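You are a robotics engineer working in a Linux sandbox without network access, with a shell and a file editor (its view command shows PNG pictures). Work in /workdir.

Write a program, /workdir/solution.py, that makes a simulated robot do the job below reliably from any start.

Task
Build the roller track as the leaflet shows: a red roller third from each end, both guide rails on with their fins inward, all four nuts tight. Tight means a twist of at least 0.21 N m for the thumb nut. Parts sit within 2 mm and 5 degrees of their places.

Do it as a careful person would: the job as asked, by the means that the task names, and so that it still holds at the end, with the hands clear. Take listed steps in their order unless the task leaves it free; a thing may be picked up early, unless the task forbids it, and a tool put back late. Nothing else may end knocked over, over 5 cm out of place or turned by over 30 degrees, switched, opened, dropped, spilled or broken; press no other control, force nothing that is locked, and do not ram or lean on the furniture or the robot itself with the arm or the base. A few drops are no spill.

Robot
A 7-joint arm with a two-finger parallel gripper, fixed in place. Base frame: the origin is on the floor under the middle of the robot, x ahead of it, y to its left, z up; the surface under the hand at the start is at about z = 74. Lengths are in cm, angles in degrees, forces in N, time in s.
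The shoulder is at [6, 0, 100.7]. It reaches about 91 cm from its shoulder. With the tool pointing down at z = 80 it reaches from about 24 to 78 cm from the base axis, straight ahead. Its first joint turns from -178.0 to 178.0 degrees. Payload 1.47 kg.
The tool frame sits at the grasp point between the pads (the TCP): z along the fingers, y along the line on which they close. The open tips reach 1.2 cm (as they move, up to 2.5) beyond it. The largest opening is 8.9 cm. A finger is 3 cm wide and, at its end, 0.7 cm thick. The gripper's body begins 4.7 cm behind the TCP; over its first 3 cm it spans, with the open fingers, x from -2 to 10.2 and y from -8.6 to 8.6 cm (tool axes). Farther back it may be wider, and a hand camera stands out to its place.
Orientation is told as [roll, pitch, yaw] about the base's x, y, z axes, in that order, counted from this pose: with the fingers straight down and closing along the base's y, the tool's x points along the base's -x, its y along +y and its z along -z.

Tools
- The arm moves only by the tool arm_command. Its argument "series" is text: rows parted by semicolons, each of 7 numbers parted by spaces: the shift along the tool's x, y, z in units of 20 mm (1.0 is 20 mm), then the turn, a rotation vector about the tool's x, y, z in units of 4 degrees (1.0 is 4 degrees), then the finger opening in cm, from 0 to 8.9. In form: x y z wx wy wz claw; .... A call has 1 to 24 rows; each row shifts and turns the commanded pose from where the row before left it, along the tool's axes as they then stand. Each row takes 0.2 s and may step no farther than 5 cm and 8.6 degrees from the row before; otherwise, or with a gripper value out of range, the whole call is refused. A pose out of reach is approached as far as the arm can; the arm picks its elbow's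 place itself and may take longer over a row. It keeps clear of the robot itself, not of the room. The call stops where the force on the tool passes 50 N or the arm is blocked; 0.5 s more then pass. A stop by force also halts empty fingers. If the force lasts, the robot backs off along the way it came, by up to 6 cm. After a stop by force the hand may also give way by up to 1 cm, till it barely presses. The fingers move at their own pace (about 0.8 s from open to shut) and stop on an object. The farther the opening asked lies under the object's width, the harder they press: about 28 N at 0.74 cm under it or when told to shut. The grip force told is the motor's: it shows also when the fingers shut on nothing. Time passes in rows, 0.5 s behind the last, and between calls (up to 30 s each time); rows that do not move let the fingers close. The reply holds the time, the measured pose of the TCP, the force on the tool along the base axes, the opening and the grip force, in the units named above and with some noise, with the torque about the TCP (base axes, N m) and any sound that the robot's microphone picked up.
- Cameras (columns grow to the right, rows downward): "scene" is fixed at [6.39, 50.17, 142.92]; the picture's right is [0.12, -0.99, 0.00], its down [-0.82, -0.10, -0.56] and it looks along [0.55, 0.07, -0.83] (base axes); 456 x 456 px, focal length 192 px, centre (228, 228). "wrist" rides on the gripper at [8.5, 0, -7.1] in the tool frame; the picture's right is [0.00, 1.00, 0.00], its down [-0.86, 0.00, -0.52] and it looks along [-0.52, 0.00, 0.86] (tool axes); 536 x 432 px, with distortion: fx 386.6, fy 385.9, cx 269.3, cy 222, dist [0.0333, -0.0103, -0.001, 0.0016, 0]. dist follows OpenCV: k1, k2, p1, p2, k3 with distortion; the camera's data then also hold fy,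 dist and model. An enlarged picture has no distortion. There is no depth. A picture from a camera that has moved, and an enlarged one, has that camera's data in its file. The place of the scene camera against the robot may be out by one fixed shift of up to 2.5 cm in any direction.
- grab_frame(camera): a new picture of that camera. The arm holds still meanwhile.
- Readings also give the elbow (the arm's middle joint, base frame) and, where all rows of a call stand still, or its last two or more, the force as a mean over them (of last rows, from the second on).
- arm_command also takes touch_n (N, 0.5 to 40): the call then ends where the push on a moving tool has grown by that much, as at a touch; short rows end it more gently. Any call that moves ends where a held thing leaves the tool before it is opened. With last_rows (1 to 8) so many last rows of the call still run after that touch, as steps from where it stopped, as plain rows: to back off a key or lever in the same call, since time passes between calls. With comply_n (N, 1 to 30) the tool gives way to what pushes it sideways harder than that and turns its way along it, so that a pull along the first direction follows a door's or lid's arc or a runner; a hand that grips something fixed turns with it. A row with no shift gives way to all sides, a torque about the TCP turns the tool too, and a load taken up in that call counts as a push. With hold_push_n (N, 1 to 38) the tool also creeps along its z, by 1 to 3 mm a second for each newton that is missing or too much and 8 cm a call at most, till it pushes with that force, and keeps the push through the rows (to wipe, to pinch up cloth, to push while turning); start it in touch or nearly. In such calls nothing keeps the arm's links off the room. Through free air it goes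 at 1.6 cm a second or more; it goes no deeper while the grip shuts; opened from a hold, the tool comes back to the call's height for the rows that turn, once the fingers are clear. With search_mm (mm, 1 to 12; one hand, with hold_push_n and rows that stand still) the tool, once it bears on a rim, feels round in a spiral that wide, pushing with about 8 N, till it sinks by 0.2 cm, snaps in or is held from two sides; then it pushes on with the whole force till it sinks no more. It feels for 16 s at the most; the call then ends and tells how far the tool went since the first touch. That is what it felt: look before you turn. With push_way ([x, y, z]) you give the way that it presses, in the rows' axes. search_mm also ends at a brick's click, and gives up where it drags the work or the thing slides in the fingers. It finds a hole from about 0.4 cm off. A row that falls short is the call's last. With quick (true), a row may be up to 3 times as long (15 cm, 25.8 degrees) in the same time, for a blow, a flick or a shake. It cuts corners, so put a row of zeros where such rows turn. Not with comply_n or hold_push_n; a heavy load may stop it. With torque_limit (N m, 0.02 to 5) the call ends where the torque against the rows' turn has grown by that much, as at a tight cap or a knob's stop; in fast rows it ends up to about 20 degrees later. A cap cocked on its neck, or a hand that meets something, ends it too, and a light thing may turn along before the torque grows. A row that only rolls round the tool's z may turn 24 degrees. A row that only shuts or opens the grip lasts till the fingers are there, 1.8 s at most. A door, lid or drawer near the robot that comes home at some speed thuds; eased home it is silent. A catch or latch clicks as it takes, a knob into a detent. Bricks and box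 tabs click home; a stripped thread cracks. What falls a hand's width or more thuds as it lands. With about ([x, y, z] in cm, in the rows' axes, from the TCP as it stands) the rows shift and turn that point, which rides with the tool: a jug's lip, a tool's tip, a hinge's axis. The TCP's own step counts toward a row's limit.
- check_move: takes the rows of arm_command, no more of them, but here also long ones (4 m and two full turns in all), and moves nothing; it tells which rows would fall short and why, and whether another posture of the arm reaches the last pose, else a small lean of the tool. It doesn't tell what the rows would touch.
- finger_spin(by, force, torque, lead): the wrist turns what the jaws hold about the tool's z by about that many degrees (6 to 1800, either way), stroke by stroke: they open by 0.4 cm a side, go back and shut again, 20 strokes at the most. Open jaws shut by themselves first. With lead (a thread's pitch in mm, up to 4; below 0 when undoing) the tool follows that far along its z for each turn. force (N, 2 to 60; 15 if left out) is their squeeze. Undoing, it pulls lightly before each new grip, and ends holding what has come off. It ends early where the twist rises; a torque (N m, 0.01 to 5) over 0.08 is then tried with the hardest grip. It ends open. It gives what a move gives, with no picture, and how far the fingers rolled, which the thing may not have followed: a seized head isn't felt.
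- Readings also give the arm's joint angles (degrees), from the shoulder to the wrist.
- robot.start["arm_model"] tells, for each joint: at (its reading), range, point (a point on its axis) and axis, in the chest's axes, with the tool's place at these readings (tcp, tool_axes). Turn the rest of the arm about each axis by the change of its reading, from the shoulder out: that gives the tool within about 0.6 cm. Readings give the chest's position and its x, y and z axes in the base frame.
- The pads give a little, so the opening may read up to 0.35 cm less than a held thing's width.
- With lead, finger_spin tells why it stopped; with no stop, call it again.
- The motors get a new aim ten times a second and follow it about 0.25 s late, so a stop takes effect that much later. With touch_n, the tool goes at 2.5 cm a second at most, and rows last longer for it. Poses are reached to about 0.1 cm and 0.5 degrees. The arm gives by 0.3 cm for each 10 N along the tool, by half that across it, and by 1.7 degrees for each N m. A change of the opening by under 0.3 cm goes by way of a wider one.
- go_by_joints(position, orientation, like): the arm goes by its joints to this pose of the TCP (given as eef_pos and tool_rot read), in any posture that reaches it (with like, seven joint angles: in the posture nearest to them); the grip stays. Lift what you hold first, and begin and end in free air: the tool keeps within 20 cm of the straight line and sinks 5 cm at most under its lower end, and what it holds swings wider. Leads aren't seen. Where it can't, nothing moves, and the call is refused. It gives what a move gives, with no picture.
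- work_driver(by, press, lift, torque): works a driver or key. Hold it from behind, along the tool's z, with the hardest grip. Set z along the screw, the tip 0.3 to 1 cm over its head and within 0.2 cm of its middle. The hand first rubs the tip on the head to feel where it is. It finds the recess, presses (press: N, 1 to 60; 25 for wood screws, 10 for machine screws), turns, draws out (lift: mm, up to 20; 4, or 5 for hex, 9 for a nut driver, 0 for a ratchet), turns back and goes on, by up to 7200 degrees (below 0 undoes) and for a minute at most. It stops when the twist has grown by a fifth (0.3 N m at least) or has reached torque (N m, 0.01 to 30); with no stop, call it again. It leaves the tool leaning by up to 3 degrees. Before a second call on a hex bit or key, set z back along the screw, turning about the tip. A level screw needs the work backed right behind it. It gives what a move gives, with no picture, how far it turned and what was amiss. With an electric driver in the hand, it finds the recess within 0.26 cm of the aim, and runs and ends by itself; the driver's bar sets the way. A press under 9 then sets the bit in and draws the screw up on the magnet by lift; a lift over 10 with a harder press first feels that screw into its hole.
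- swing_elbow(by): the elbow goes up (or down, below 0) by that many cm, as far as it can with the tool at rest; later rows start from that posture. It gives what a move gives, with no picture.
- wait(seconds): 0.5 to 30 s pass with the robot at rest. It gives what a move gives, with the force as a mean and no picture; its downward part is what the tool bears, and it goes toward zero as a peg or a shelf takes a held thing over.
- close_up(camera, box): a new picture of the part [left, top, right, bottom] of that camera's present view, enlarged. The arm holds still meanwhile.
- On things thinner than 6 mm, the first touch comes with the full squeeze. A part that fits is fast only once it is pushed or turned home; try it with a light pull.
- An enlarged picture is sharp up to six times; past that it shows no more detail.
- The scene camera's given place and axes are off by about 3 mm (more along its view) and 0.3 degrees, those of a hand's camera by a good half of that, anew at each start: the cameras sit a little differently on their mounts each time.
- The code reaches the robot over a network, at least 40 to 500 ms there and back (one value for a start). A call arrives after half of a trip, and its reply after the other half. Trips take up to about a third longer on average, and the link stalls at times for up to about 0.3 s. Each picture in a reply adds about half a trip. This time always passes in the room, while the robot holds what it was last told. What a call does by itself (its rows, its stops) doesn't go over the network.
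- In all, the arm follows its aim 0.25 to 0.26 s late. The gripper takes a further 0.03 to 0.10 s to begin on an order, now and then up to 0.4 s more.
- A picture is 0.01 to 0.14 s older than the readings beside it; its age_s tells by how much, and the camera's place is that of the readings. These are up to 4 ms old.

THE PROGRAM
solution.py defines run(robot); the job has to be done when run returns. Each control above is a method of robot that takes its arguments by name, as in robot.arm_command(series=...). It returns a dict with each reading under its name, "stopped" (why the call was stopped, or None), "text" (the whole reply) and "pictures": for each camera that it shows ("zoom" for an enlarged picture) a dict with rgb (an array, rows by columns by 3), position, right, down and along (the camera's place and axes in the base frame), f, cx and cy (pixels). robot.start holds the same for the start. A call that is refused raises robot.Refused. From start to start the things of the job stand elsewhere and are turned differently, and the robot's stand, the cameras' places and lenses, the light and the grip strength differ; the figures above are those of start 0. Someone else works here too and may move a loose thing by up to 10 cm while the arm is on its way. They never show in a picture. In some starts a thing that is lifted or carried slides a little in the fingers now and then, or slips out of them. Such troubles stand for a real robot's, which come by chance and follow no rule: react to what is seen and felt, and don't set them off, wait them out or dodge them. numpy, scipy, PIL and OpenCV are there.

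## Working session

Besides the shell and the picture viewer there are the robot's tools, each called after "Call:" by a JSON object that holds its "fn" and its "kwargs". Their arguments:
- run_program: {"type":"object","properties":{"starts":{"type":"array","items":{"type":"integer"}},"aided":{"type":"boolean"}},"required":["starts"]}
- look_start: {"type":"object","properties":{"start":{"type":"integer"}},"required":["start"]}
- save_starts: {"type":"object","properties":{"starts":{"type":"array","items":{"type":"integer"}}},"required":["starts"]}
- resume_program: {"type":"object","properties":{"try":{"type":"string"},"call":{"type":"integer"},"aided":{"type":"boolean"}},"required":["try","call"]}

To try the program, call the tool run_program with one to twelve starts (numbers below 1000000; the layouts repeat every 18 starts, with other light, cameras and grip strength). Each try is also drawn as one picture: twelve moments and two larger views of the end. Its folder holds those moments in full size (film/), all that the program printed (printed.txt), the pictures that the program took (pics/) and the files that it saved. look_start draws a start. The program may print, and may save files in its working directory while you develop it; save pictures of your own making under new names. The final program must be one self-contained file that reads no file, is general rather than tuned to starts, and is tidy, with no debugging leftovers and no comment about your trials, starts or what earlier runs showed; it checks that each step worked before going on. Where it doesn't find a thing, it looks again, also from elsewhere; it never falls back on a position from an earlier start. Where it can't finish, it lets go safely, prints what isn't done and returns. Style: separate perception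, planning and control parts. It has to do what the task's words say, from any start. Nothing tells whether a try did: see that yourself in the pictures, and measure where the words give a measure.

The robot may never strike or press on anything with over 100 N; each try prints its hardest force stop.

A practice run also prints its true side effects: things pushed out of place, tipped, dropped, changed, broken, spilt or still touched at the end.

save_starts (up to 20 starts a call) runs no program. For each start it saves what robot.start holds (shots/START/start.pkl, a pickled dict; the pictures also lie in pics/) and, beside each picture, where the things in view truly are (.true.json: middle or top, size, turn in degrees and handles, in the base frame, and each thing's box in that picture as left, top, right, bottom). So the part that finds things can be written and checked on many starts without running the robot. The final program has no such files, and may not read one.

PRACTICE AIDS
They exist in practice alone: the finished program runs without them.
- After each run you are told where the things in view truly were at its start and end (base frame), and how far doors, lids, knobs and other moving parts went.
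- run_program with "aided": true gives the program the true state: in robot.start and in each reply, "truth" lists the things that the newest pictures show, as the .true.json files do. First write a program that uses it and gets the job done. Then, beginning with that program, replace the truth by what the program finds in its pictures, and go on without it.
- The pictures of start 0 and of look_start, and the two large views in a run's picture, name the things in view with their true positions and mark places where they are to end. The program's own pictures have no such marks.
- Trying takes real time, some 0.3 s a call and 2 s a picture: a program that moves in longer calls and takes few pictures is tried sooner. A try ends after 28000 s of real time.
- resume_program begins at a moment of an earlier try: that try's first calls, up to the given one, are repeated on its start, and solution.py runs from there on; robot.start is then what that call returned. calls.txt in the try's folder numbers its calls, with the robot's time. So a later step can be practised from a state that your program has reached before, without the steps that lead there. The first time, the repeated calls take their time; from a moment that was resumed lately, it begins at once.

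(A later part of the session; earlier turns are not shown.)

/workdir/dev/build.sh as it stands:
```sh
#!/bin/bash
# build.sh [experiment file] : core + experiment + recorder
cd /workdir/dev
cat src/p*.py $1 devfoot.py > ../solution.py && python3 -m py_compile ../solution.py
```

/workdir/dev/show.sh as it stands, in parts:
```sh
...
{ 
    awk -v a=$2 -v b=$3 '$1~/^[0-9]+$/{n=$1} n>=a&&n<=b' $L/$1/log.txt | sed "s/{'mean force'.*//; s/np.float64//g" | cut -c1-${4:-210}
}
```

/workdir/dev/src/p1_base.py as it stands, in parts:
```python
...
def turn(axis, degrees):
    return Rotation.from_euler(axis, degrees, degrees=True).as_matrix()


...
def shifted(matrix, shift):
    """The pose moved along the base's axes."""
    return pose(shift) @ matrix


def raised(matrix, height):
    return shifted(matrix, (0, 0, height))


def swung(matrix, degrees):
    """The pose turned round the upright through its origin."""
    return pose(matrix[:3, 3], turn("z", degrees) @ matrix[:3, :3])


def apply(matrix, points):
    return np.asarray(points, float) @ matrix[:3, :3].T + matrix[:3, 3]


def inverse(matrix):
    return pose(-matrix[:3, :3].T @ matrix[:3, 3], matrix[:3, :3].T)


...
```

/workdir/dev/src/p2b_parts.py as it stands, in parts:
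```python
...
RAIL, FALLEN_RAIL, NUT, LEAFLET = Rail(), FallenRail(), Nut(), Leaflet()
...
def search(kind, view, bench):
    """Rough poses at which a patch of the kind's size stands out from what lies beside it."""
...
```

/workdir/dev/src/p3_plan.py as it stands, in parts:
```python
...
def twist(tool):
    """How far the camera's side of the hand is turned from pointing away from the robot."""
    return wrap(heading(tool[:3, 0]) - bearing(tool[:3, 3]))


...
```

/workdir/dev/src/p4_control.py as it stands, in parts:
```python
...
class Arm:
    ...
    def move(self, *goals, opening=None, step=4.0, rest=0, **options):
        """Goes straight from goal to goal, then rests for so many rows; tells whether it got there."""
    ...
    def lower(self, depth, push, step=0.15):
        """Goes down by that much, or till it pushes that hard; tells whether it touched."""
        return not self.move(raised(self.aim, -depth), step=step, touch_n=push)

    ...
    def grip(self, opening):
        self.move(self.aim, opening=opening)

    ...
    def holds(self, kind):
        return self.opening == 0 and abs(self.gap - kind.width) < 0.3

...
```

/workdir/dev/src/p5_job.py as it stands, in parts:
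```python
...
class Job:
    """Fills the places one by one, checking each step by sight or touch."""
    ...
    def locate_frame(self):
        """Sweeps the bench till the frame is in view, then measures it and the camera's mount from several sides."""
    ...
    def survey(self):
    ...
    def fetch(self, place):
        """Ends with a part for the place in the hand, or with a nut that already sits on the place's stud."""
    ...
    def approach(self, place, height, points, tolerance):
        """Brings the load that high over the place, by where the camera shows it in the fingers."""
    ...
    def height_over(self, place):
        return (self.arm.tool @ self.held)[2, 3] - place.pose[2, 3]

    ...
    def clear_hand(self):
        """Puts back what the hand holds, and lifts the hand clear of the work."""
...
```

View /workdir/dev/v.png

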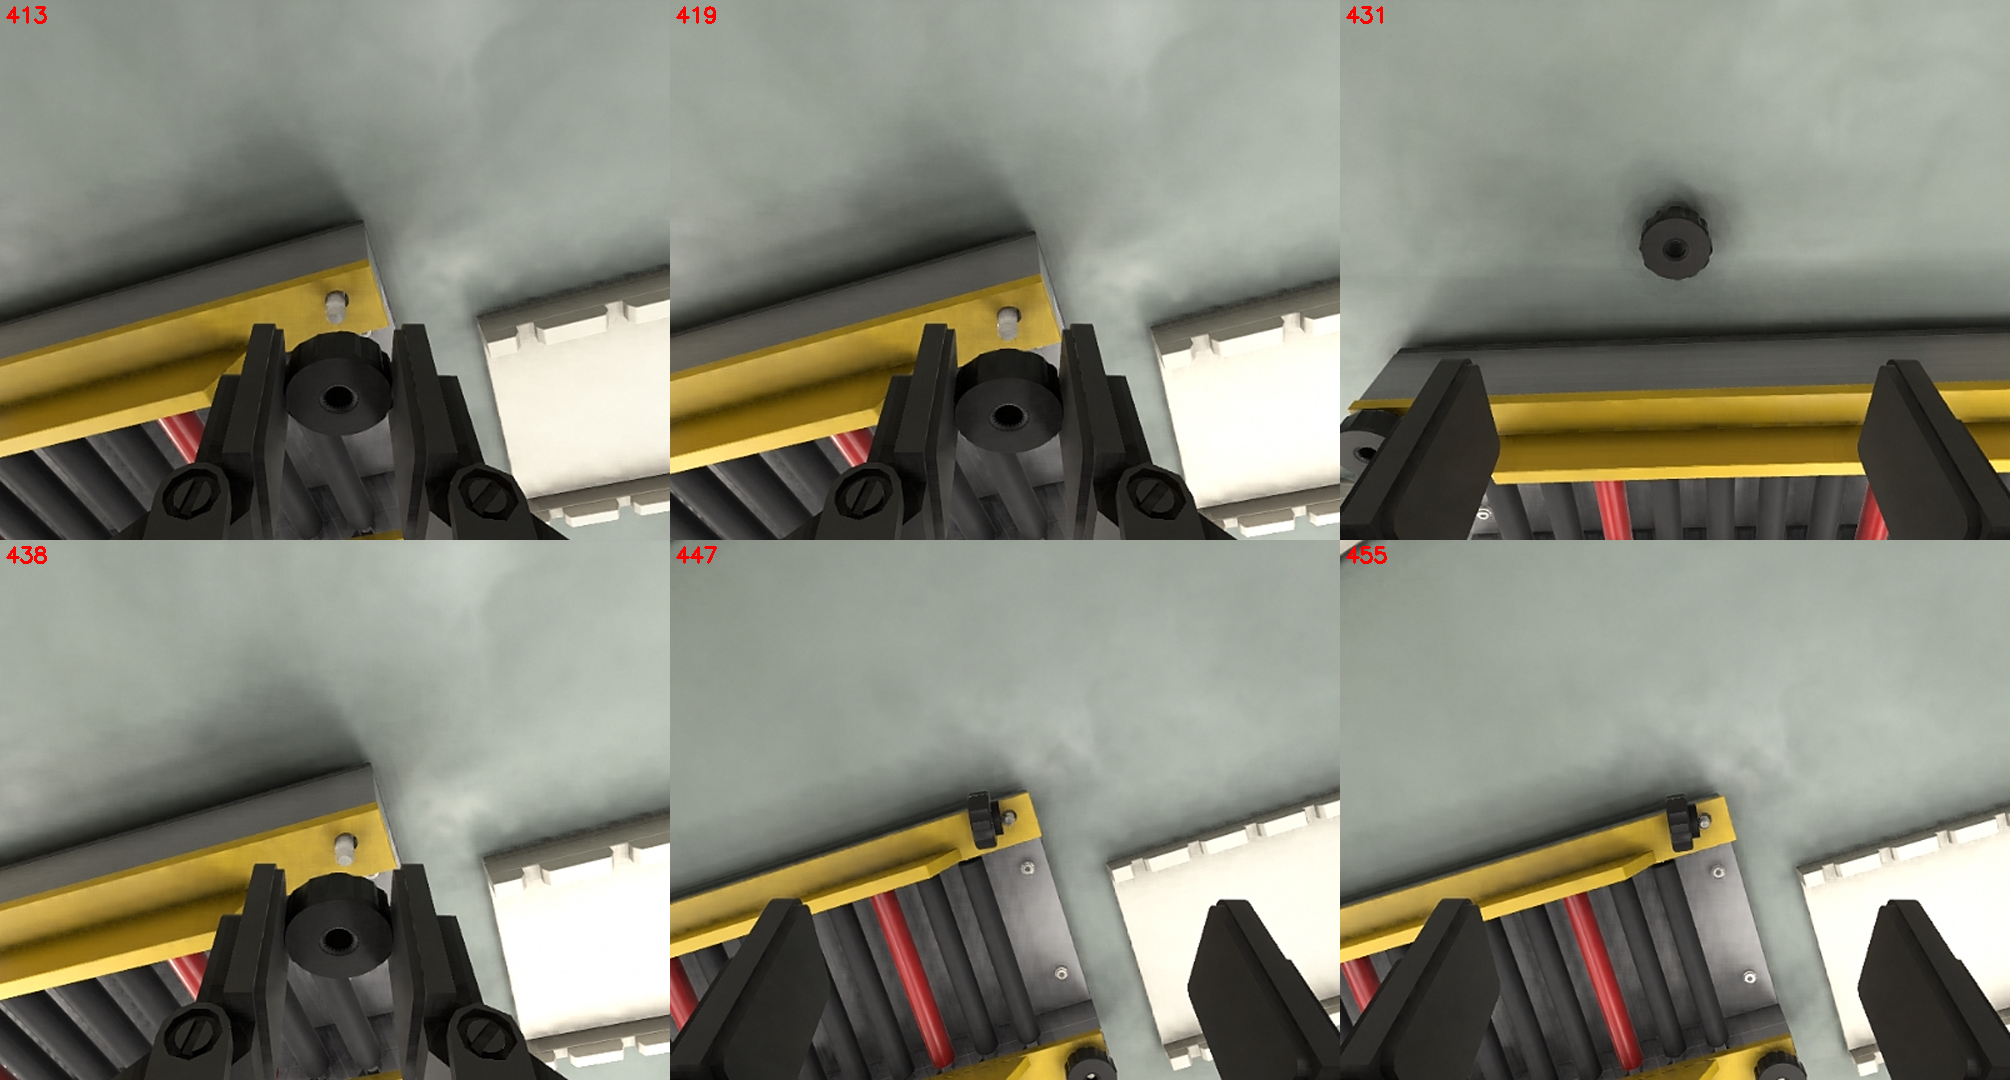

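```bash
cd /workdir/dev; cat > t28.py <<'EOF'
import glob,re,os,numpy as np
rows=[]
def parse(l):
    m=re.search(r' t ([\d.]+) (\[.*?\]) (\[.*?\]) F (\[.*?\]) T (\[.*?\]) g ([\d.]+) ([\d.]+) J (\[.*?\])',l)
    return [eval(x) for x in m.groups()]
for d in sorted(glob.glob('/workdir/runs/0*_start*')):
    run=os.path.basename(d)
    if run<'016' or not os.path.exists(d+'/log.txt'): continue
    L=open(d+'/log.txt').read().split('\n')
    for i,l in enumerate(L):
        if "{'touch_n': 3}" in l and i and L[i-1].startswith('# miss') and L[i-1].count('[')==2:
            a=parse(l); miss=eval(L[i-1][7:])[0]; h=eval(L[i+1][L[i+1].index('['):]) if L[i+1].startswith('# height') else None
            nxt=[x for x in L[i+2:i+8] if not x.startswith('#')]
            s=''
            if 'search' in nxt[0]:
                hh=[x for x in L[i+2:i+5] if x.startswith('# height')]; s='SEARCH '+(hh[0][9:] if hh else 'none')+' dt %.1f'%(parse(nxt[0])[0]-a[0])
            f=[x for x in nxt[:4] if ' finger ' in x]
            r=np.hypot(*a[1][:2])
            print(run,'r %.0f'%r,'miss %.2f'%np.hypot(*miss[:2]),'off %.2f h %.2f'%(np.hypot(*h[:2]),h[2]) if h else None,'F',a[3],'g',a[5],a[6],s,'|',('moved %.2f dz %.2f '%(np.linalg.norm(np.subtract(parse(f[0])[1],a[1])[:2]),parse(f[0])[1][2]-a[1][2])+f[0].split('] ')[-2][-0:][:0]+('NOTHING' if 'nothing' in f[0] else '')) if f else 'nospin')
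EOF
python3 t28.py > /tmp/o.txt; wc -l /tmp/o.txt; grep -c SEARCH /tmp/o.txt; grep "SEARCH\|NOTHING\|nospin" /tmp/o.txt; echo; grep -v "SEARCH\|NOTHING\|nospin" /tmp/o.txt | awk '{print $7,$9,$13,$15,$16}' | tr -d '],' | sort -k3 -n | awk 'NR<=10 || NR%8==0'
```

```text
119 /tmp/o.txt
18
016_start17 r 70 miss 0.05 off 0.15 h 0.85 F [-0.3, 0.5, 0.4] g 2.72 25.2 SEARCH 0.633 [0.015, 0.076, 0.633] dt 5.5 | moved 0.07 dz -0.59 
016_start9 r 47 miss 0.04 off 0.05 h 0.82 F [-1.0, 2.0, 0.4] g 2.8 27.9 SEARCH 0.69 [-0.003, 0.041, 0.69] dt 8.0 | moved 0.20 dz -0.51 
020_start25 r 58 miss 0.03 off 0.17 h 0.87 F [0.5, -0.3, 0.5] g 2.74 26.7 SEARCH 0.62 [0.055, 0.027, 0.62] dt 6.5 | moved 0.15 dz -0.40 
021_start51 r 49 miss 0.03 off 0.06 h 0.79 F [0.2, -1.5, 0.5] g 2.68 28.0  | moved 0.08 dz -0.32 NOTHING
025_start100 r 48 miss 0.05 off 0.07 h 0.87 F [0.7, 0.8, -0.9] g 2.72 28.1 SEARCH 0.605 [0.053, 0.066, 0.605] dt 17.6 | moved 0.23 dz -0.49 
025_start102 r 62 miss 0.05 off 0.10 h 0.86 F [-0.7, -0.5, 0.5] g 2.83 28.0 SEARCH 0.601 [-0.045, 0.07, 0.601] dt 6.9 | moved 0.15 dz -0.59 
025_start102 r 67 miss 0.03 off 0.06 h 0.82 F [-0.9, -0.1, -1.1] g 2.79 28.1 SEARCH 0.61 [-0.032, 0.014, 0.61] dt 7.5 | moved 0.13 dz -0.54 
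026_start101 r 67 miss 0.03 off 0.08 h 0.83 F [0.2, 0.0, -0.2] g 2.76 25.5 SEARCH 0.58 [-0.028, 0.047, 0.58] dt 7.8 | moved 0.10 dz -0.58 
027_start108 r 50 miss 0.04 off 0.04 h 0.76 F [1.0, -0.4, -0.4] g 2.76 28.2 SEARCH 0.661 [0.03, 0.062, 0.661] dt 8.1 | moved 0.08 dz -0.40 
027_start109 r 48 miss 0.01 off 0.08 h 0.83 F [-1.5, 0.2, -0.6] g 2.73 26.2 SEARCH 0.699 [0.078, -0.053, 0.699] dt 8.2 | moved 0.06 dz -0.43 
027_start110 r 39 miss 0.04 off 0.05 h 0.83 F [-0.5, 3.0, -0.7] g 2.79 28.4 SEARCH 0.66 [-0.049, 0.018, 0.66] dt 7.4 | moved 0.06 dz -0.60 
027_start111 r 64 miss 0.04 off 0.16 h 0.90 F [-0.2, 0.3, 0.0] g 2.79 28.1 SEARCH 0.632 [-0.079, 0.035, 0.632] dt 5.3 | moved 0.24 dz -0.49 
027_start114 r 45 miss 0.05 off 0.13 h 0.91 F [0.5, 0.3, -0.2] g 2.73 27.8 SEARCH 0.62 [-0.058, 0.019, 0.62] dt 6.8 | moved 0.12 dz -0.57 
027_start115 r 58 miss 0.04 off 0.04 h 0.80 F [-1.4, 0.6, 0.6] g 2.72 22.0 SEARCH none dt 17.1 | nospin
027_start115 r 58 miss 0.21 off 0.13 h 0.48 F [-1.0, 1.7, -1.6] g 2.65 22.1 SEARCH none dt 17.2 | nospin
027_start115 r 58 miss 0.04 off 0.13 h 0.77 F [0.2, -0.6, 0.3] g 2.65 22.0 SEARCH 0.421 [-0.08, -0.208, 0.421] dt 9.8 | moved 0.17 dz -0.66 
027_start115 r 72 miss 0.01 off 0.20 h 0.91 F [-0.4, -0.7, 0.3] g 2.79 22.0 SEARCH 0.181 [0.083, 0.193, 0.181] dt 4.1 | nospin
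027_start115 r 72 miss 0.06 off 0.03 h 0.62 F [1.4, -1.0, -2.6] g 2.7 21.3  | moved 0.92 dz 0.46 NOTHING
027_start116 r 65 miss 0.05 off 0.04 h 0.84 F [-0.1, -1.0, -0.2] g 2.77 28.0 SEARCH 0.62 [0.049, -0.047, 0.62] dt 5.9 | moved 0.04 dz -0.70 
027_start117 r 58 miss 0.04 off 0.14 h 0.87 F [-0.1, 0.2, 0.6] g 2.74 28.4 SEARCH 0.592 [0.003, 0.147, 0.592] dt 5.9 | moved 0.10 dz -0.66 

0.10 0.65 -2.6 2.72 27.3
0.13 0.67 -2.6 2.68 27.8
0.05 0.67 -1.2 2.72 28.3
0.05 0.66 -1.0 2.72 28.1
0.06 0.60 -1.0 2.78 23.8
0.06 0.66 -0.9 2.72 27.6
0.08 0.61 -0.9 2.72 27.7
0.08 0.66 -0.9 2.74 27.4
0.09 0.62 -0.9 2.71 27.9
0.02 0.62 -0.8 2.8 25.4
0.11 0.67 -0.6 2.77 27.9
0.02 0.65 -0.3 2.8 28.0
0.01 0.66 -0.1 2.65 25.1
0.03 0.63 0.0 2.72 28.2
0.08 0.66 0.0 2.69 22.8
0.08 0.67 0.1 2.79 23.6
0.02 0.65 0.3 2.68 27.2
0.04 0.67 0.4 2.79 28.0
0.07 0.69 0.6 2.83 28.4
0.10 0.68 0.7 2.71 27.9
0.02 0.65 1.2 2.78 24.8
```

```bash
cd /workdir/runs/027_start115; awk '/===== near left nut 0/{p=1} /===== far right nut 0/{p=0} p' log.txt | grep -E "^#|touch_n': 3|search|finger|grab" | sed 's/np.float64//g' | sed -E 's/ T \[[^]]*\]//; s/\{.mean force[^}]*\}//; s/ J \[[^]]*\]//' | cut -c1-240 | head -90
```

```text
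# ===== near left nut 0
276 grab_frame {'camera': 'wrist'} 
# hint [38.436, 57.922, 73.992] 1.0 [([38.4, 58.0, 74.0], 1.0)]
278 grab_frame {'camera': 'wrist'} 
# refit [38.438, 57.987, 74.08] nut [(0, (0.09), (0.98), (1.25)), (180, (0.5), (0.93), (1.1))]
# grasp [38.422, 57.953, 76.742] tw 0.0 lean 0.0 3.9 0.0 None
286 grab_frame {'camera': 'wrist'} 
# held nut [-0.079, 0.003, 2.848] was [-0.077, 0.0, 2.848] sup 1.0
# miss [[-0.002, -0.007, 1.25]]
289 arm_co 11 {'touch_n': 3} t 540.9 [33.99, 40.4, 81.53] [0.1, 0.2, -124.6] F [0.1, 0.2, -0.1] g 2.76 21.8 stopped in row 8: the force on the tool changed by as much as was asked; the commanded pos 
# height 0.64 [-0.046, 0.03, 0.64]
# height 0.64 [-0.046, 0.03, 0.64]
290 finger 1 {'by': 1800, 'torque': 0.3, 'lead': 1.0} t 602.4 [33.95, 40.29, 81.2] [0.1, -0.6, 84.9] F [-0.7, 0.1, 0.5] g 4.19 0.1  
292 finger 1 {'by': 1800, 'torque': 0.3, 'lead': 1.0} t 662.7 [33.95, 40.32, 81.01] [0.4, 0.2, 74.2] F [0.9, 0.4, 0.3] g 4.15 0.0  
294 finger 1 {'by': 1800, 'torque': 0.3, 'lead': 1.0} t 705.3 [33.87, 40.22, 80.97] [0.0, -0.4, -125.5] F [-1.1, -0.5, -0.7] g 4.16 0.1 the twist at the wrist rose to the torque asked for 
297 arm_co 14 {'touch_n': 3} t 710.6 [34.0, 40.24, 81.93] [-0.2, 0.1, -125.5] F [-0.3, 0.3, -0.5] g 0.0 17.8 stopped in row 12: the force on the tool changed by as much as was asked; the commanded po 
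# nut top -0.012 True
300 grab_frame {'camera': 'wrist'} 
# check near left nut 1 sup 0.882 off [0.101, 0.146, 0.253] True
# ===== near right nut 0
302 grab_frame {'camera': 'wrist'} 
# hint [72.448, 23.919, 73.992] 1.0 [([72.4, 23.9, 74.0], 1.0)]
304 grab_frame {'camera': 'wrist'} 
# refit [72.372, 23.954, 73.985] nut [(0, (-0.01), (0.99), (1.22)), (180, (0.4), (0.94), (1.1))]
306 grab_frame {'camera': 'wrist'} 
# grasp [72.933, 24.157, 76.773] tw 0.0 lean 5.0 3.9 3.625 5
316 arm_co 12 {'touch_n': 3} t 745.5 [57.29, 47.3, 76.72] [0.3, 4.9, -137.2] F [-0.6, -0.9, 0.2] g 2.77 21.7 stopped in row 10: the force on the tool changed by as much as was asked; the commanded po 
320 grab_frame {'camera': 'wrist'} 
# hint [73.962, 1.661, 73.992] 1.0 [([74.0, 1.7, 74.0], 1.0)]
322 grab_frame {'camera': 'wrist'} 
# refit [74.005, 1.682, 74.091] nut [(0, (0.1), (1.0), (1.23)), (180, (0.52), (0.96), (1.09))]
# grasp [73.964, 1.682, 76.742] tw 0.0 lean 0.0 3.9 0.0 None
329 grab_frame {'camera': 'wrist'} 
# held nut [0.025, -0.028, 2.798] was [0.11, 0.0, 2.798] sup 1.0
# miss [[-0.029, -0.022, 1.29]]
335 arm_co 11 {'touch_n': 3} t 776.3 [54.48, 19.78, 81.64] [0.1, 0.1, -157.7] F [-1.4, 0.6, 0.6] g 2.72 22.0 stopped in row 8: the force on the tool changed by as much as was asked; the commanded pos 
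# height 0.8 [0.021, -0.039, 0.8]
336 arm_co 2 {'hold_push_n': 8, 'search_mm': 5} t 793.4 [54.4, 19.74, 81.37] [-0.3, 1.9, -157.9] F [0.6, 3.3, 8.8] g 2.65 21.8  
338 grab_frame {'camera': 'wrist'} 
# held nut [-0.053, -0.06, 2.798] was [0.025, 0.0, 2.798] sup 0.915
# miss [[0.067, -0.195, 0.911]]
341 arm_co 8 {'touch_n': 3} t 799.1 [54.48, 19.8, 81.32] [-0.7, -0.5, -157.8] F [-1.0, 1.7, -1.6] g 2.65 22.1 stopped in row 6: the force on the tool changed by as much as was asked; the commanded pos 
# height 0.481 [-0.071, -0.108, 0.481]
342 arm_co 2 {'hold_push_n': 8, 'search_mm': 5} t 816.3 [54.5, 19.82, 81.18] [-0.3, 0.2, -155.2] F [-5.3, -1.4, 5.8] g 2.65 22.0  
344 grab_frame {'camera': 'wrist'} 
# held nut [-0.089, -0.031, 2.798] was [-0.053, -0.0, 2.798] sup 0.979
# miss [[0.017, -0.038, 1.35]]
349 arm_co 12 {'touch_n': 3} t 824.6 [54.57, 19.99, 81.61] [0.0, 0.2, -157.8] F [0.2, -0.6, 0.3] g 2.65 22.0 stopped in row 9: the force on the tool changed by as much as was asked; the commanded pos 
# height 0.77 [-0.11, 0.075, 0.77]
350 arm_co 2 {'hold_push_n': 8, 'search_mm': 5} t 834.4 [54.42, 19.79, 81.26] [0.2, -0.5, -158.1] F [-0.4, -0.5, -0.4] g 2.65 21.6 stopped in row 2: it sank and bears again, or is held from two sides; the commanded pose i 
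# height 0.421 [-0.08, -0.208, 0.421]
351 finger 1 {'by': 1800, 'torque': 0.3, 'lead': 1.0} t 897.6 [54.5, 19.83, 80.95] [-0.4, 0.1, 11.5] F [0.6, 0.3, -0.4] g 4.11 0.1  
353 finger 1 {'by': 1800, 'torque': 0.3, 'lead': 1.0} t 958.1 [54.52, 19.81, 80.75] [0.5, -0.1, 10.5] F [0.0, 0.0, 0.7] g 4.11 0.0  
355 finger 1 {'by': 1800, 'torque': 0.3, 'lead': 1.0} t 991.2 [54.47, 19.82, 80.63] [0.2, -0.3, 169.0] F [-0.7, 0.0, 0.5] g 4.11 0.1 the twist at the wrist rose to the torque asked for 
358 arm_co 14 {'touch_n': 3} t 996.6 [54.5, 19.87, 81.94] [0.1, -0.2, 169.0] F [-1.0, -0.9, 0.4] g 0.02 12.4 stopped in row 13: the force on the tool changed by as much as was asked; the commanded po 
# nut top -0.002 True
361 grab_frame {'camera': 'wrist'} 
# check near right nut 1 sup 0.89 off [0.069, 0.034, 0.206] True
# ===== far left nut 0
363 grab_frame {'camera': 'wrist'} 
# hint [47.177, 67.204, 73.992] 1.0 [([47.1, 67.1, 74.0], 1.0)]
365 grab_frame {'camera': 'wrist'} 
# refit [47.11, 67.115, 73.941] nut [(0, (-0.05), (1.0), (1.24)), (180, (0.39), (0.95), (1.12))]
# grasp [47.122, 67.136, 77.051] tw 0.0 lean 25.0 3.9 6.125 25
373 arm_co 12 {'touch_n': 3} t 1022.5 [44.98, 56.42, 77.07] [-0.1, 25.3, -94.8] F [0.1, 0.1, -0.2] g 2.8 21.7 stopped in row 12: the force on the tool changed by as much as was asked; the commanded po 
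377 grab_frame {'camera': 'wrist'} 
# hint [45.114, 56.602, 73.953] 1.0 [([45.0, 56.6, 74.0], 1.0)]
379 grab_frame {'camera': 'wrist'} 
# refit [45.039, 56.624, 74.045] nut [(0, (0.05), (0.99), (1.16)), (180, (0.48), (0.96), (1.07))]
# grasp [45.02, 56.615, 76.742] tw -40.0 lean 0.0 3.9 0.099 None
387 grab_frame {'camera': 'wrist'} 
# held nut [0.11, 0.012, 2.868] was [0.012, -0.0, 2.868] sup 1.0
# miss [[-0.033, 0.022, 1.3]]
391 arm_co 11 {'touch_n': 3} t 1050.5 [44.23, 50.65, 81.59] [0.2, 0.2, -126.9] F [0.2, -0.3, -0.5] g 2.72 21.8 stopped in row 8: the force on the tool changed by as much as was asked; the commanded pos 
# height 0.68 [-0.043, 0.105, 0.68]
# height 0.68 [-0.043, 0.105, 0.68]
392 finger 1 {'by': 1800, 'torque': 0.3, 'lead': 1.0} t 1112.1 [44.26, 50.59, 81.36] [0.6, 0.1, 62.4] F [-0.2, -0.1, 0.1] g 4.17 0.0  
394 finger 1 {'by': 1800, 'torque': 0.3, 'lead': 1.0} t 1172.1 [44.27, 50.62, 81.06] [0.5, 0.0, 62.0] F [-0.5, 0.0, -0.6] g 4.17 0.1  
396 finger 1 {'by': 1800, 'torque': 0.3, 'lead': 1.0} t 1205.9 [44.25, 50.65, 81.1] [0.3, -0.6, -99.7] F [0.0, 0.7, 0.6] g 4.17 0.0 the twist at the wrist rose to the torque asked for 
399 arm_co 14 {'touch_n': 3} t 1211.6 [44.31, 50.68, 81.95] [-0.1, 0.0, -99.7] F [0.8, 0.1, 0.8] g 0.0 12.1 stopped in row 14: the force on the tool changed by as much as was asked; the commanded po 
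# nut top 0.008 True
402 grab_frame {'camera': 'wrist'} 
# check far left nut 1 sup 0.873 off [0.032, 0.053, 0.14] True
```

```bash
cd /workdir/dev; awk '{print $1,$3,$5,$7,$9}' /tmp/o.txt | sort -k4 -n | awk '{printf "%s:%s ", $4,$5} END{print ""}'
```

```text
0.01:0.66 0.01:0.63 0.01:0.69 0.01:0.64 0.01:0.61 0.02:0.62 0.02:0.65 0.02:0.64 0.02:0.65 0.02:0.65 0.02:0.65 0.02:0.63 0.02:0.65 0.02:0.64 0.02:0.62 0.02:0.67 0.03:0.67 0.03:0.64 0.03:0.68 0.03:0.67 0.03:0.62 0.03:0.63 0.04:0.66 0.04:0.67 0.04:0.67 0.04:0.67 0.04:0.66 0.04:0.76 0.04:0.66 0.04:0.80 0.04:0.84 0.04:0.65 0.04:0.67 0.04:0.71 0.05:0.70 0.05:0.66 0.05:0.63 0.05:0.66 0.05:0.82 0.05:0.68 0.05:0.68 0.05:0.63 0.05:0.65 0.05:0.67 0.05:0.66 0.05:0.66 0.05:0.83 0.05:0.68 0.05:0.67 0.05:0.62 0.05:0.64 0.05:0.63 0.05:0.66 0.06:0.60 0.06:0.79 0.06:0.82 0.06:0.64 0.06:0.68 0.06:0.66 0.06:0.66 0.06:0.65 0.06:0.67 0.07:0.64 0.07:0.66 0.07:0.66 0.07:0.65 0.07:0.87 0.07:0.66 0.07:0.64 0.07:0.67 0.07:0.69 0.07:0.68 0.07:0.66 0.07:0.58 0.08:0.61 0.08:0.66 0.08:0.66 0.08:0.67 0.08:0.65 0.08:0.68 0.08:0.67 0.08:0.83 0.08:0.83 0.08:0.64 0.08:0.68 0.08:0.64 0.08:0.67 0.08:0.66 0.08:0.64 0.09:0.67 0.09:0.69 0.09:0.67 0.09:0.66 0.09:0.65 0.09:0.69 0.09:0.66 0.09:0.62 0.10:0.66 0.10:0.63 0.10:0.64 0.10:0.68 0.10:0.86 0.10:0.67 0.10:0.65 0.10:0.65 0.10:0.66 0.10:0.63 0.11:0.67 0.11:0.68 0.12:0.61 0.13:0.67 0.13:0.91 0.13:0.77 0.13:0.48 0.14:0.87 0.15:0.85 0.16:0.90 0.17:0.87 0.20:0.91 
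```

```bash
cd /workdir/dev; cat > x_start.py <<'EOF'


def _turned(self, degrees, **options):
    arm = self.arm
    nut, n = arm.aim @ self.held, int(np.ceil(abs(degrees) / 7.9))
    arm.move(*(swung(nut, degrees * (k + 1) / n) @ inverse(self.held) for k in range(n)), **options)
    if options: arm.aim = arm.tool.copy()

def _rel(self, place):
    return apply(inverse(place.pose), (self.arm.tool @ self.held)[:3, 3]).round(2).tolist()

def _build(self):
    self.locate_frame(); self.survey()
    arm = self.arm
    rng = np.random.default_rng(int(abs(self.scene.frame[0, 3]) * 1000))
    place = self.stages[-1][3]
    self.fetch(place)
    plan = [(0, 60, 'c'), (0, 120, 'c'), (0, 120, 'p'), (0, 0, 'p')] + [(o, 130, m) for o in (0.08, 0.13, 0.18, 0.25) for m in 'cpcp']
    for size, angle, mode in plan:
        a = rng.uniform(0, 360)
        try:
            self.approach(place._replace(pose=shifted(place.pose, turn('z', a) @ (size, 0, 0))), 1.3, [(0, 0, 0)], 0.05)
        except Setback as s:
            print('setback', s); self.clear_hand(); self.fetch(place); continue
        x0 = self.held[0, 3]
        arm.lower(self.height_over(place) - 0.2, 3, step=0.1)
        r0 = _rel(self, place)
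        if angle:
            _turned(self, -angle, hold_push_n=3, **({'comply_n': 2} if mode == 'c' else {}))
        r1, F1, st = _rel(self, place), REC.last['force'], arm.stopped
        fast = not arm.move(raised(arm.aim, 0.7), step=0.1, touch_n=6)
        r2, F2 = _rel(self, place), REC.last['force']
        print(size, angle, mode, 'x0 %.2f' % x0, r0, '->', r1, F1, st or '', 'FAST' if fast else 'loose', r2, F2, 'gap', arm.gap)
        for _ in range(3):
            if not fast: break
            _turned(self, 130)
            fast = not arm.move(raised(arm.aim, 0.7), step=0.1, touch_n=6)
            print('     undone', 'FAST' if fast else 'loose', _rel(self, place), round(twist(arm.tool)))
            if fast and twist(arm.tool) > 40:
                arm.grip(3.8); _turned(self, -130); arm.grip(0)
        if not arm.holds(NUT):
            print('lost'); self.load = None; self.clear_hand(); self.fetch(place)
Job.build = _build
EOF
./build.sh x_start.py
```

```text
(no output)
```

Call:
{"fn": "run_program", "kwargs": {"starts": [115,103,110,100]}}

```text
start 115: the program ran to its end; ended at 73 s after 27 calls; force stops 0; side effects: none; picture: runs/028_start115/film.png
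truly, at the start (base frame, cm): roller middle [22.3, 54.3, 75.6], turned -56.0 degrees; roller middle [24.2, 51.6, 75.6], turned -56.0 degrees; brake roller middle [29.8, 43.4, 75.6], turned -56.0 degrees; roller middle [26.0, 48.8, 75.6], turned -56.0 degrees; roller middle [27.9, 46.1, 75.6], turned -56.0 degrees; roller middle [63.3, 15.3, 75.6], turned -45.0 degrees; roller middle [65.5, 13.0, 75.6], turned -45.0 degrees; brake roller middle [60.9, 17.6, 75.6], turned -45.0 degrees; roller middle [67.9, 10.7, 75.6], turned -45.0 degrees; roller middle [70.3, 8.3, 75.6], turned -45.0 degrees; guide rail middle [54.6, 43.9, 75.1], turned -46.0 degrees; guide rail middle [63.4, 43.9, 75.1], turned 131.0 degrees; thumb nut middle [38.4, 57.9, 74.7], turned -35.0 degrees; thumb nut middle [47.1, 67.1, 74.7], turned 119.0 degrees; thumb nut middle [72.3, 23.9, 74.7], turned -154.0 degrees; thumb nut middle [73.9, 1.6, 74.7], turned 45.0 degrees
truly, at the end (base frame, cm): roller middle [22.3, 54.3, 75.6], turned -56.0 degrees; roller middle [24.2, 51.6, 75.6], turned -56.0 degrees; brake roller middle [29.8, 43.4, 75.6], turned -56.0 degrees; roller middle [26.0, 48.8, 75.6], turned -56.0 degrees; roller middle [27.9, 46.1, 75.6], turned -56.0 degrees; roller middle [63.3, 15.3, 75.6], turned -45.0 degrees; roller middle [65.5, 13.0, 75.6], turned -45.0 degrees; brake roller middle [60.9, 17.6, 75.6], turned -45.0 degrees; roller middle [67.9, 10.7, 75.6], turned -45.0 degrees; roller middle [70.3, 8.3, 75.6], turned -45.0 degrees; guide rail middle [54.6, 43.9, 75.1], turned -46.0 degrees; guide rail middle [63.4, 43.9, 75.1], turned 131.0 degrees; thumb nut middle [38.4, 57.9, 74.7], turned -35.0 degrees; thumb nut middle [47.1, 67.1, 74.7], turned 119.0 degrees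; thumb nut middle [72.3, 23.9, 74.7], turned -154.0 degrees; thumb nut middle [73.9, 1.6, 74.7], turned 45.0 degrees
Stopped: there is no free spot for the nut
Not done: red roller in slot 3, red roller in slot 8, black roller in slot 5, black roller in slot 6, black roller in slot 4, black roller in slot 7, black roller in slot 2, black roller in slot 9, black roller in slot 1, black roller in slot 10, near guide rail, far guide rail, near left nut, near right nut, far left nut, far right nut.

start 103: the program ran to its end; ended at 546 s after 238 calls; force stops 0; side effects: none; picture: runs/028_start103/film.png
truly, at the start (base frame, cm): roller middle [11.9, 45.5, 75.6], turned -37.0 degrees; roller middle [14.5, 43.5, 75.6], turned -37.0 degrees; brake roller middle [22.3, 37.5, 75.6], turned -37.0 degrees; roller middle [17.1, 41.5, 75.6], turned -37.0 degrees; roller middle [19.7, 39.5, 75.6], turned -37.0 degrees; roller middle [55.7, 6.8, 75.6], turned -58.0 degrees; roller middle [57.4, 4.0, 75.6], turned -58.0 degrees; brake roller middle [54.0, 9.6, 75.6], turned -58.0 degrees; roller middle [59.1, 1.2, 75.6], turned -58.0 degrees; roller middle [60.9, -1.7, 75.6], turned -58.0 degrees; guide rail middle [53.4, 35.7, 75.1], turned -45.0 degrees; guide rail middle [57.8, 40.3, 75.1], turned 135.0 degrees; thumb nut middle [32.0, 20.0, 74.7], turned 76.0 degrees; thumb nut middle [40.4, 60.4, 74.7], turned 49.0 degrees; thumb nut middle [66.9, 15.5, 74.7], turned 106.0 degrees; thumb nut middle [82.1, 18.7, 74.7], turned 133.0 degrees
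truly, at the end (base frame, cm): roller middle [11.9, 45.5, 75.6], turned -37.0 degrees; roller middle [14.5, 43.5, 75.6], turned -37.0 degrees; brake roller middle [22.3, 37.5, 75.6], turned -37.0 degrees; roller middle [17.1, 41.5, 75.6], turned -37.0 degrees; roller middle [19.7, 39.5, 75.6], turned -37.0 degrees; roller middle [55.7, 6.8, 75.6], turned -58.0 degrees; roller middle [57.4, 4.0, 75.6], turned -58.0 degrees; brake roller middle [54.0, 9.6, 75.6], turned -58.0 degrees; roller middle [59.1, 1.2, 75.6], turned -58.0 degrees; roller middle [60.9, -1.7, 75.6], turned -58.0 degrees; guide rail middle [53.4, 35.7, 75.1], turned -45.0 degrees; guide rail middle [57.8, 40.3, 75.1], turned 135.0 degrees; thumb nut middle [67.2, 15.6, 74.7], turned 119.0 degrees; roller rest middle [57.4, 4.0, 74.9], turned -58.0 degrees; dust plug middle [93.2, 0.6, 75.4], turned -135.0 degrees; leaflet middle [75.1, 47.6, 87.3], turned -48.0 degrees
, 3.4]  FAST [-0.1, 0.07, 0.43] [0.6, 1.3, -0.1] gap 2.69
     undone loose [-0.03, -0.12, 1.15] 0
0.08 130 p x0 -0.10 [-0.02, 0.01, 0.69] -> [-0.12, 0.06, 0.43] [-1.1, 1.4, 3.7]  FAST [-0.13, 0.06, 0.43] [0.3, 1.7, 0.1] gap 2.69
     undone loose [-0.01, -0.1, 1.15] 0
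0.13 130 c x0 -0.16 [-0.12, 0.01, 0.66] -> [-0.12, 0.07, 0.4] [3.9, 1.3, 1.6]  FAST [-0.12, 0.07, 0.4] [0.4, -0.4, 0.9] gap 2.69
     undone loose [-0.1, -0.01, 1.11] 0
0.13 130 p x0 -0.23 [-0.24, 0.07, 0.75] -> [-0.13, 0.13, 0.43] [2.1, -0.6, 2.2]  FAST [-0.13, 0.13, 0.43] [4.1, 0.1, 0.2] gap 2.72
     undone loose [-0.21, -0.01, 1.17] 0
0.13 130 c x0 -0.21 [0.07, -0.11, 0.67] -> [-0.12, 0.09, 0.41] [0.6, 2.0, 3.9]  FAST [-0.12, 0.1, 0.41] [4.6, 2.1, 1.3] gap 2.72
     undone loose [-0.2, -0.11, 1.23] 0
0.13 130 p x0 -0.23 [-0.14, 0.19, 0.76] -> [-0.14, 0.1, 0.43] [-1.3, 0.1, 2.4]  FAST [-0.14, 0.1, 0.43] [0.2, 1.0, -1.1] gap 2.72
     undone loose [-0.02, 0.16, 1.13] 0
0.18 130 c x0 -0.26 [-0.11, -0.16, 0.44] -> [-0.14, 0.13, 0.41] [2.2, 2.0, 2.0]  FAST [-0.14, 0.14, 0.41] [2.5, 2.9, 0.3] gap 2.72
     undone loose [-0.19, 0.0, 1.19] 0
0.18 130 p x0 -0.26 [-0.05, 0.17, 0.76] -> [-0.13, 0.09, 0.43] [-4.8, 1.0, -0.5]  FAST [-0.13, 0.09, 0.43] [-1.4, 0.6, -1.8] gap 2.72
     undone loose [0.11, 0.13, 1.06] 0
0.18 130 c x0 -0.32 [-0.04, 0.18, 0.76] -> [-0.17, 0.15, 0.43] [-2.8, 0.5, -1.6]  loose [-0.11, 0.21, 1.33] [0.6, 0.2, 0.5] gap 2.72
0.18 130 p x0 -0.32 [-0.09, -0.19, 0.65] -> [-0.13, 0.13, 0.41] [-1.5, 2.8, 1.6]  FAST [-0.13, 0.12, 0.4] [1.9, 3.4, -0.5] gap 2.68
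     undone loose [0.13, -0.04, 1.07] 0
0.25 130 c x0 -0.33 [0.22, 0.06, 0.75] -> [0.29, 0.09, 0.74] [0.9, 0.7, 2.9]  loose [0.3, 0.0, 1.35] [0.0, 0.5, 0.4] gap 2.68
0.25 130 p x0 -0.34 [0.32, 0.07, 0.74] -> [0.34, 0.13, 0.74] [0.0, -0.3, 2.5]  loose [0.28, 0.06, 1.34] [1.0, -0.4, -0.2] gap 2.68
0.25 130 c x0 -0.35 [0.07, -0.31, 0.74] -> [-0.13, 0.14, 0.4] [0.7, 2.2, 3.7]  FAST [-0.14, 0.14, 0.4] [4.3, 2.5, -0.5] gap 2.73
     undone loose [-0.23, -0.01, 1.06] 0
0.25 130 p x0 -0.37 [0.13, -0.26, 0.72] -> [0.11, -0.23, 0.73] [-0.7, -0.4, 3.5]  loose [0.16, -0.2, 1.31] [-0.2, -0.2, -0.3] gap 2.73
Not done: red roller in slot 3, red roller in slot 8, black roller in slot 5, black roller in slot 6, black roller in slot 4, black roller in slot 7, black roller in slot 2, black roller in slot 9, black roller in slot 1, black roller in slot 10, near guide rail, far guide rail, near left nut, near right nut, far left nut, far right nut.

start 110: the program ran to its end; ended at 540 s after 251 calls; force stops 0; side effects: none; picture: runs/028_start110/film.png
truly, at the start (base frame, cm): roller middle [39.8, 27.8, 75.6], turned -89.0 degrees; roller middle [39.8, 24.5, 75.6], turned -89.0 degrees; brake roller middle [39.9, 14.6, 75.6], turned -89.0 degrees; roller middle [39.8, 21.2, 75.6], turned -89.0 degrees; roller middle [39.9, 17.9, 75.6], turned -89.0 degrees; roller middle [34.5, -30.2, 75.6], turned -92.0 degrees; roller middle [34.4, -33.4, 75.6], turned -92.0 degrees; brake roller middle [34.6, -26.9, 75.6], turned -92.0 degrees; roller middle [34.2, -36.7, 75.6], turned -92.0 degrees; roller middle [34.1, -40.1, 75.6], turned -92.0 degrees; guide rail middle [56.2, -4.5, 75.1], turned -83.0 degrees; guide rail middle [62.7, -5.0, 75.1], turned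 90.0 degrees; thumb nut middle [55.4, 24.4, 74.7], turned 31.0 degrees; thumb nut middle [53.9, 19.1, 74.7], turned 100.0 degrees; roller rest middle [39.8, 21.2, 74.9], turned -89.0 degrees
truly, at the end (base frame, cm): roller middle [39.8, 27.8, 75.6], turned -89.0 degrees; roller middle [39.8, 24.5, 75.6], turned -89.0 degrees; brake roller middle [39.9, 14.6, 75.6], turned -89.0 degrees; roller middle [39.8, 21.2, 75.6], turned -89.0 degrees; roller middle [39.9, 17.9, 75.6], turned -89.0 degrees; roller middle [34.5, -30.2, 75.6], turned -92.0 degrees; roller middle [34.4, -33.4, 75.6], turned -92.0 degrees; brake roller middle [34.6, -26.9, 75.6], turned -92.0 degrees; roller middle [34.2, -36.7, 75.6], turned -92.0 degrees; roller middle [34.1, -40.1, 75.6], turned -92.0 degrees; guide rail middle [56.2, -4.5, 75.1], turned -83.0 degrees; guide rail middle [62.7, -5.0, 75.1], turned 90.0 degrees; thumb nut middle [55.4, 24.4, 74.7], turned 31.0 degrees; thumb nut middle [53.9, 19.1, 74.7], turned 100.0 degrees; thumb nut middle [45.4, -29.1, 74.7], turned -147.0 degrees; roller rest middle [34.4, -33.5, 74.9], turned -92.0 degrees
07, -0.1, 1.4] 0
0.08 130 p x0 0.16 [0.09, -0.14, 1.1] -> [-0.02, -0.2, 0.78] [-1.7, 1.9, 4.1]  FAST [-0.02, -0.2, 0.78] [-0.9, 1.3, -2.2] gap 2.72
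     undone loose [-0.05, -0.1, 1.42] 0
0.13 130 c x0 0.24 [-0.07, -0.06, 1.13] -> [0.02, -0.21, 0.8] [-2.4, 0.9, 2.8]  FAST [0.02, -0.21, 0.8] [-2.9, 3.5, -0.4] gap 2.72
     undone loose [0.06, -0.19, 1.5] 0
0.13 130 p x0 0.30 [-0.09, 0.02, 1.09] -> [0.01, -0.23, 0.84] [-2.3, -2.9, 2.6]  FAST [0.01, -0.24, 0.84] [-1.5, -1.6, 0.2] gap 2.72
     undone loose [-0.13, -0.05, 1.61] 0
0.13 130 c x0 0.40 [0.02, 0.18, 0.88] -> [0.03, -0.28, 0.85] [-2.9, 1.2, 2.2]  FAST [0.03, -0.28, 0.85] [-0.5, 0.3, -0.8] gap 2.72
     undone loose [0.11, -0.16, 1.58] 0
0.13 130 p x0 0.46 [0.04, -0.1, 1.21] -> [0.01, -0.26, 0.87] [-4.3, 1.9, 3.8]  FAST [0.01, -0.27, 0.86] [-2.8, 0.3, 3.3] gap 2.68
     undone loose [0.09, -0.09, 1.62] 0
0.18 130 c x0 0.62 [0.03, 0.19, 1.0] -> [0.05, -0.27, 0.95] [-6.6, 2.7, 2.8]  FAST [0.05, -0.28, 0.95] [0.3, 1.1, -0.3] gap 2.68
     undone FAST [-0.05, -0.05, 1.21] 0
     undone loose [0.05, -0.18, 1.8] 131
0.18 130 p x0 1.05 [0.03, 0.2, 1.11] -> [0.03, -0.32, 1.06] [-5.3, -0.6, 3.3]  FAST [0.03, -0.31, 1.06] [-3.2, 0.6, 0.6] gap 2.73
     undone FAST [0.05, 0.21, 1.11] 0
     undone loose [0.12, 0.01, 1.88] 131
0.18 130 c x0 1.29 [0.16, 0.02, 1.41] -> [0.1, -0.46, 1.12] [-3.9, 3.1, 3.2]  FAST [0.1, -0.46, 1.12] [-3.2, 2.1, 1.7] gap 2.73
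     undone FAST [0.06, 0.14, 1.34] 0
     undone loose [0.07, 0.24, 2.11] 131
0.18 130 p x0 1.42 [-0.26, -0.12, 1.44] -> [-0.12, -0.32, 1.35] [0.3, 0.1, 1.3]  FAST [0.04, -0.29, 1.33] [0.5, -2.8, 0.2] gap 2.73
     undone loose [-0.26, -0.24, 2.02] 0
setback the part is not where it should be in the fingers
0.25 130 p x0 -0.11 [0.27, -0.16, 0.92] -> [0.26, -0.18, 0.91] [0.3, -0.2, 3.1]  loose [0.34, -0.11, 1.5] [0.6, 0.4, -0.1] gap 2.8
0.25 130 c x0 -0.14 [0.12, 0.25, 0.92] -> [0.13, 0.22, 0.92] [0.3, -0.5, 2.6]  loose [0.09, 0.23, 1.46] [0.1, 0.3, -1.4] gap 2.8
0.25 130 p x0 -0.10 [-0.0, 0.22, 0.9] -> [-0.05, -0.1, 0.61] [-4.6, 2.7, 2.6]  FAST [-0.05, -0.1, 0.61] [-2.2, 1.8, -1.0] gap 2.8
     undone loose [-0.01, 0.08, 1.31] 0
Not done: red roller in slot 3, red roller in slot 8, black roller in slot 5, black roller in slot 6, black roller in slot 4, black roller in slot 7, black roller in slot 2, black roller in slot 9, black roller in slot 1, black roller in slot 10, near guide rail, far guide rail, near left nut, near right nut, far left nut, far right nut.

start 100: the program ran to its end; ended at 604 s after 247 calls; force stops 0; side effects: none; picture: runs/028_start100/film.png
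truly, at the start (base frame, cm): roller middle [11.6, 52.1, 75.6], turned -50.0 degrees; roller middle [13.7, 49.6, 75.6], turned -50.0 degrees; brake roller middle [20.1, 42.0, 75.6], turned -50.0 degrees; roller middle [15.8, 47.1, 75.6], turned -50.0 degrees; roller middle [18.0, 44.6, 75.6], turned -50.0 degrees; roller middle [58.6, 15.8, 75.6], turned -26.0 degrees; roller middle [61.5, 14.3, 75.6], turned -26.0 degrees; brake roller middle [55.7, 17.2, 75.6], turned -26.0 degrees; roller middle [64.5, 12.9, 75.6], turned -26.0 degrees; roller middle [67.5, 11.4, 75.6], turned -26.0 degrees; guide rail middle [48.4, 45.4, 75.1], turned -51.0 degrees; guide rail middle [53.9, 49.5, 75.1], turned 138.0 degrees; thumb nut middle [31.2, 58.6, 74.7], turned 25.0 degrees; thumb nut middle [66.8, 26.9, 74.7], turned -157.0 degrees; thumb nut middle [77.1, 22.0, 74.7], turned -122.0 degrees; roller rest middle [15.9, 47.1, 74.9], turned -50.0 degrees
truly, at the end (base frame, cm): roller middle [11.6, 52.1, 75.6], turned -50.0 degrees; roller middle [13.7, 49.6, 75.6], turned -50.0 degrees; brake roller middle [20.1, 42.0, 75.6], turned -50.0 degrees; roller middle [15.8, 47.1, 75.6], turned -50.0 degrees; roller middle [18.0, 44.6, 75.6], turned -50.0 degrees; roller middle [58.6, 15.8, 75.6], turned -26.0 degrees; roller middle [61.5, 14.3, 75.6], turned -26.0 degrees; brake roller middle [55.7, 17.2, 75.6], turned -26.0 degrees; roller middle [64.5, 12.9, 75.6], turned -26.0 degrees; roller middle [67.5, 11.4, 75.6], turned -26.0 degrees; guide rail middle [48.4, 45.4, 75.1], turned -51.0 degrees; guide rail middle [53.9, 49.5, 75.1], turned 138.0 degrees; thumb nut middle [67.0, 27.1, 74.7], turned -81.0 degrees; thumb nut middle [77.1, 22.0, 74.7], turned -122.0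 degrees; roller rest middle [61.6, 14.3, 74.9], turned -26.0 degrees; dust plug middle [93.2, 7.7, 75.4], turned -135.0 degrees
9, 0.99] [-2.8, -2.3, 2.5]  FAST [0.18, -0.1, 0.99] [0.2, -0.9, -0.7] gap 2.73
     undone loose [0.1, -0.06, 1.79] 0
0.08 130 p x0 0.66 [0.03, 0.13, 1.27] -> [0.06, 0.07, 1.03] [0.8, -3.2, 2.9]  FAST [0.06, 0.06, 1.04] [0.5, -1.0, -0.1] gap 2.73
     undone loose [0.01, 0.08, 1.76] 0
0.13 130 c x0 0.92 [0.08, -0.03, 1.36] -> [0.23, -0.11, 1.08] [-1.2, -1.6, 4.2]  FAST [0.23, -0.11, 1.09] [-0.9, -1.9, -0.5] gap 2.73
     undone loose [0.06, -0.05, 1.76] 0
0.13 130 p x0 1.05 [0.08, -0.13, 1.39] -> [0.23, -0.18, 1.11] [4.1, 1.0, -2.0]  FAST [0.23, -0.18, 1.11] [2.8, 0.6, 0.9] gap 2.69
     undone loose [0.1, -0.2, 1.84] -1
setback the part is not where it should be in the fingers
0.13 130 p x0 0.03 [0.02, 0.05, 0.66] -> [0.02, 0.13, 0.63] [-1.3, 2.5, 3.5]  FAST [0.02, 0.12, 0.63] [0.0, 1.0, 0.2] gap 2.71
     undone loose [0.06, 0.1, 1.36] 0
0.18 130 c x0 0.01 [0.06, -0.19, 0.96] -> [-0.01, 0.19, 0.64] [0.8, 1.3, 2.3]  FAST [-0.01, 0.19, 0.64] [2.5, 2.9, 0.1] gap 2.71
     undone loose [-0.08, 0.14, 1.43] 0
0.18 130 p x0 0.07 [0.01, 0.05, 0.68] -> [-0.01, 0.17, 0.66] [2.5, -1.9, 3.5]  FAST [-0.01, 0.17, 0.66] [3.8, 0.0, 0.2] gap 2.71
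     undone loose [-0.13, 0.01, 1.3] 0
0.18 130 c x0 0.11 [0.03, 0.06, 0.72] -> [0.01, 0.15, 0.68] [-0.1, 1.7, 3.1]  FAST [0.01, 0.15, 0.68] [0.7, 1.1, 0.1] gap 2.67
     undone loose [-0.03, 0.17, 1.35] 0
0.18 130 p x0 0.16 [0.05, 0.09, 0.74] -> [0.02, 0.13, 0.69] [2.9, -1.3, 3.3]  FAST [0.02, 0.13, 0.69] [3.7, -0.6, -0.1] gap 2.7
     undone loose [-0.24, 0.02, 1.45] 0
0.25 130 c x0 0.16 [0.17, -0.18, 1.03] -> [0.03, 0.15, 0.72] [2.9, 2.6, 1.3]  FAST [0.03, 0.15, 0.72] [1.1, 0.2, -0.1] gap 2.64
     undone loose [0.03, 0.11, 1.5] 0
0.25 130 p x0 0.20 [0.17, 0.09, 0.97] -> [0.05, 0.1, 0.73] [-3.7, 0.4, 1.9]  FAST [0.05, 0.09, 0.73] [-3.3, 1.8, -0.1] gap 2.73
     undone loose [0.2, 0.22, 1.43] 0
0.25 130 c x0 0.19 [-0.19, -0.16, 1.1] -> [-0.24, -0.08, 1.08] [1.6, 0.0, 2.3]  loose [-0.26, -0.18, 1.61] [1.3, -0.3, -0.3] gap 2.73
0.25 130 p x0 0.19 [0.12, 0.24, 0.99] -> [0.11, 0.04, 0.74] [-4.9, -1.2, 4.0]  FAST [0.11, 0.04, 0.74] [-4.5, -0.4, -2.2] gap 2.73
     undone loose [0.16, 0.11, 1.45] 0
Not done: red roller in slot 3, red roller in slot 8, black roller in slot 5, black roller in slot 6, black roller in slot 4, black roller in slot 7, black roller in slot 2, black roller in slot 9, black roller in slot 1, black roller in slot 10, near guide rail, far guide rail, near left nut, near right nut, far left nut, far right nut.
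```

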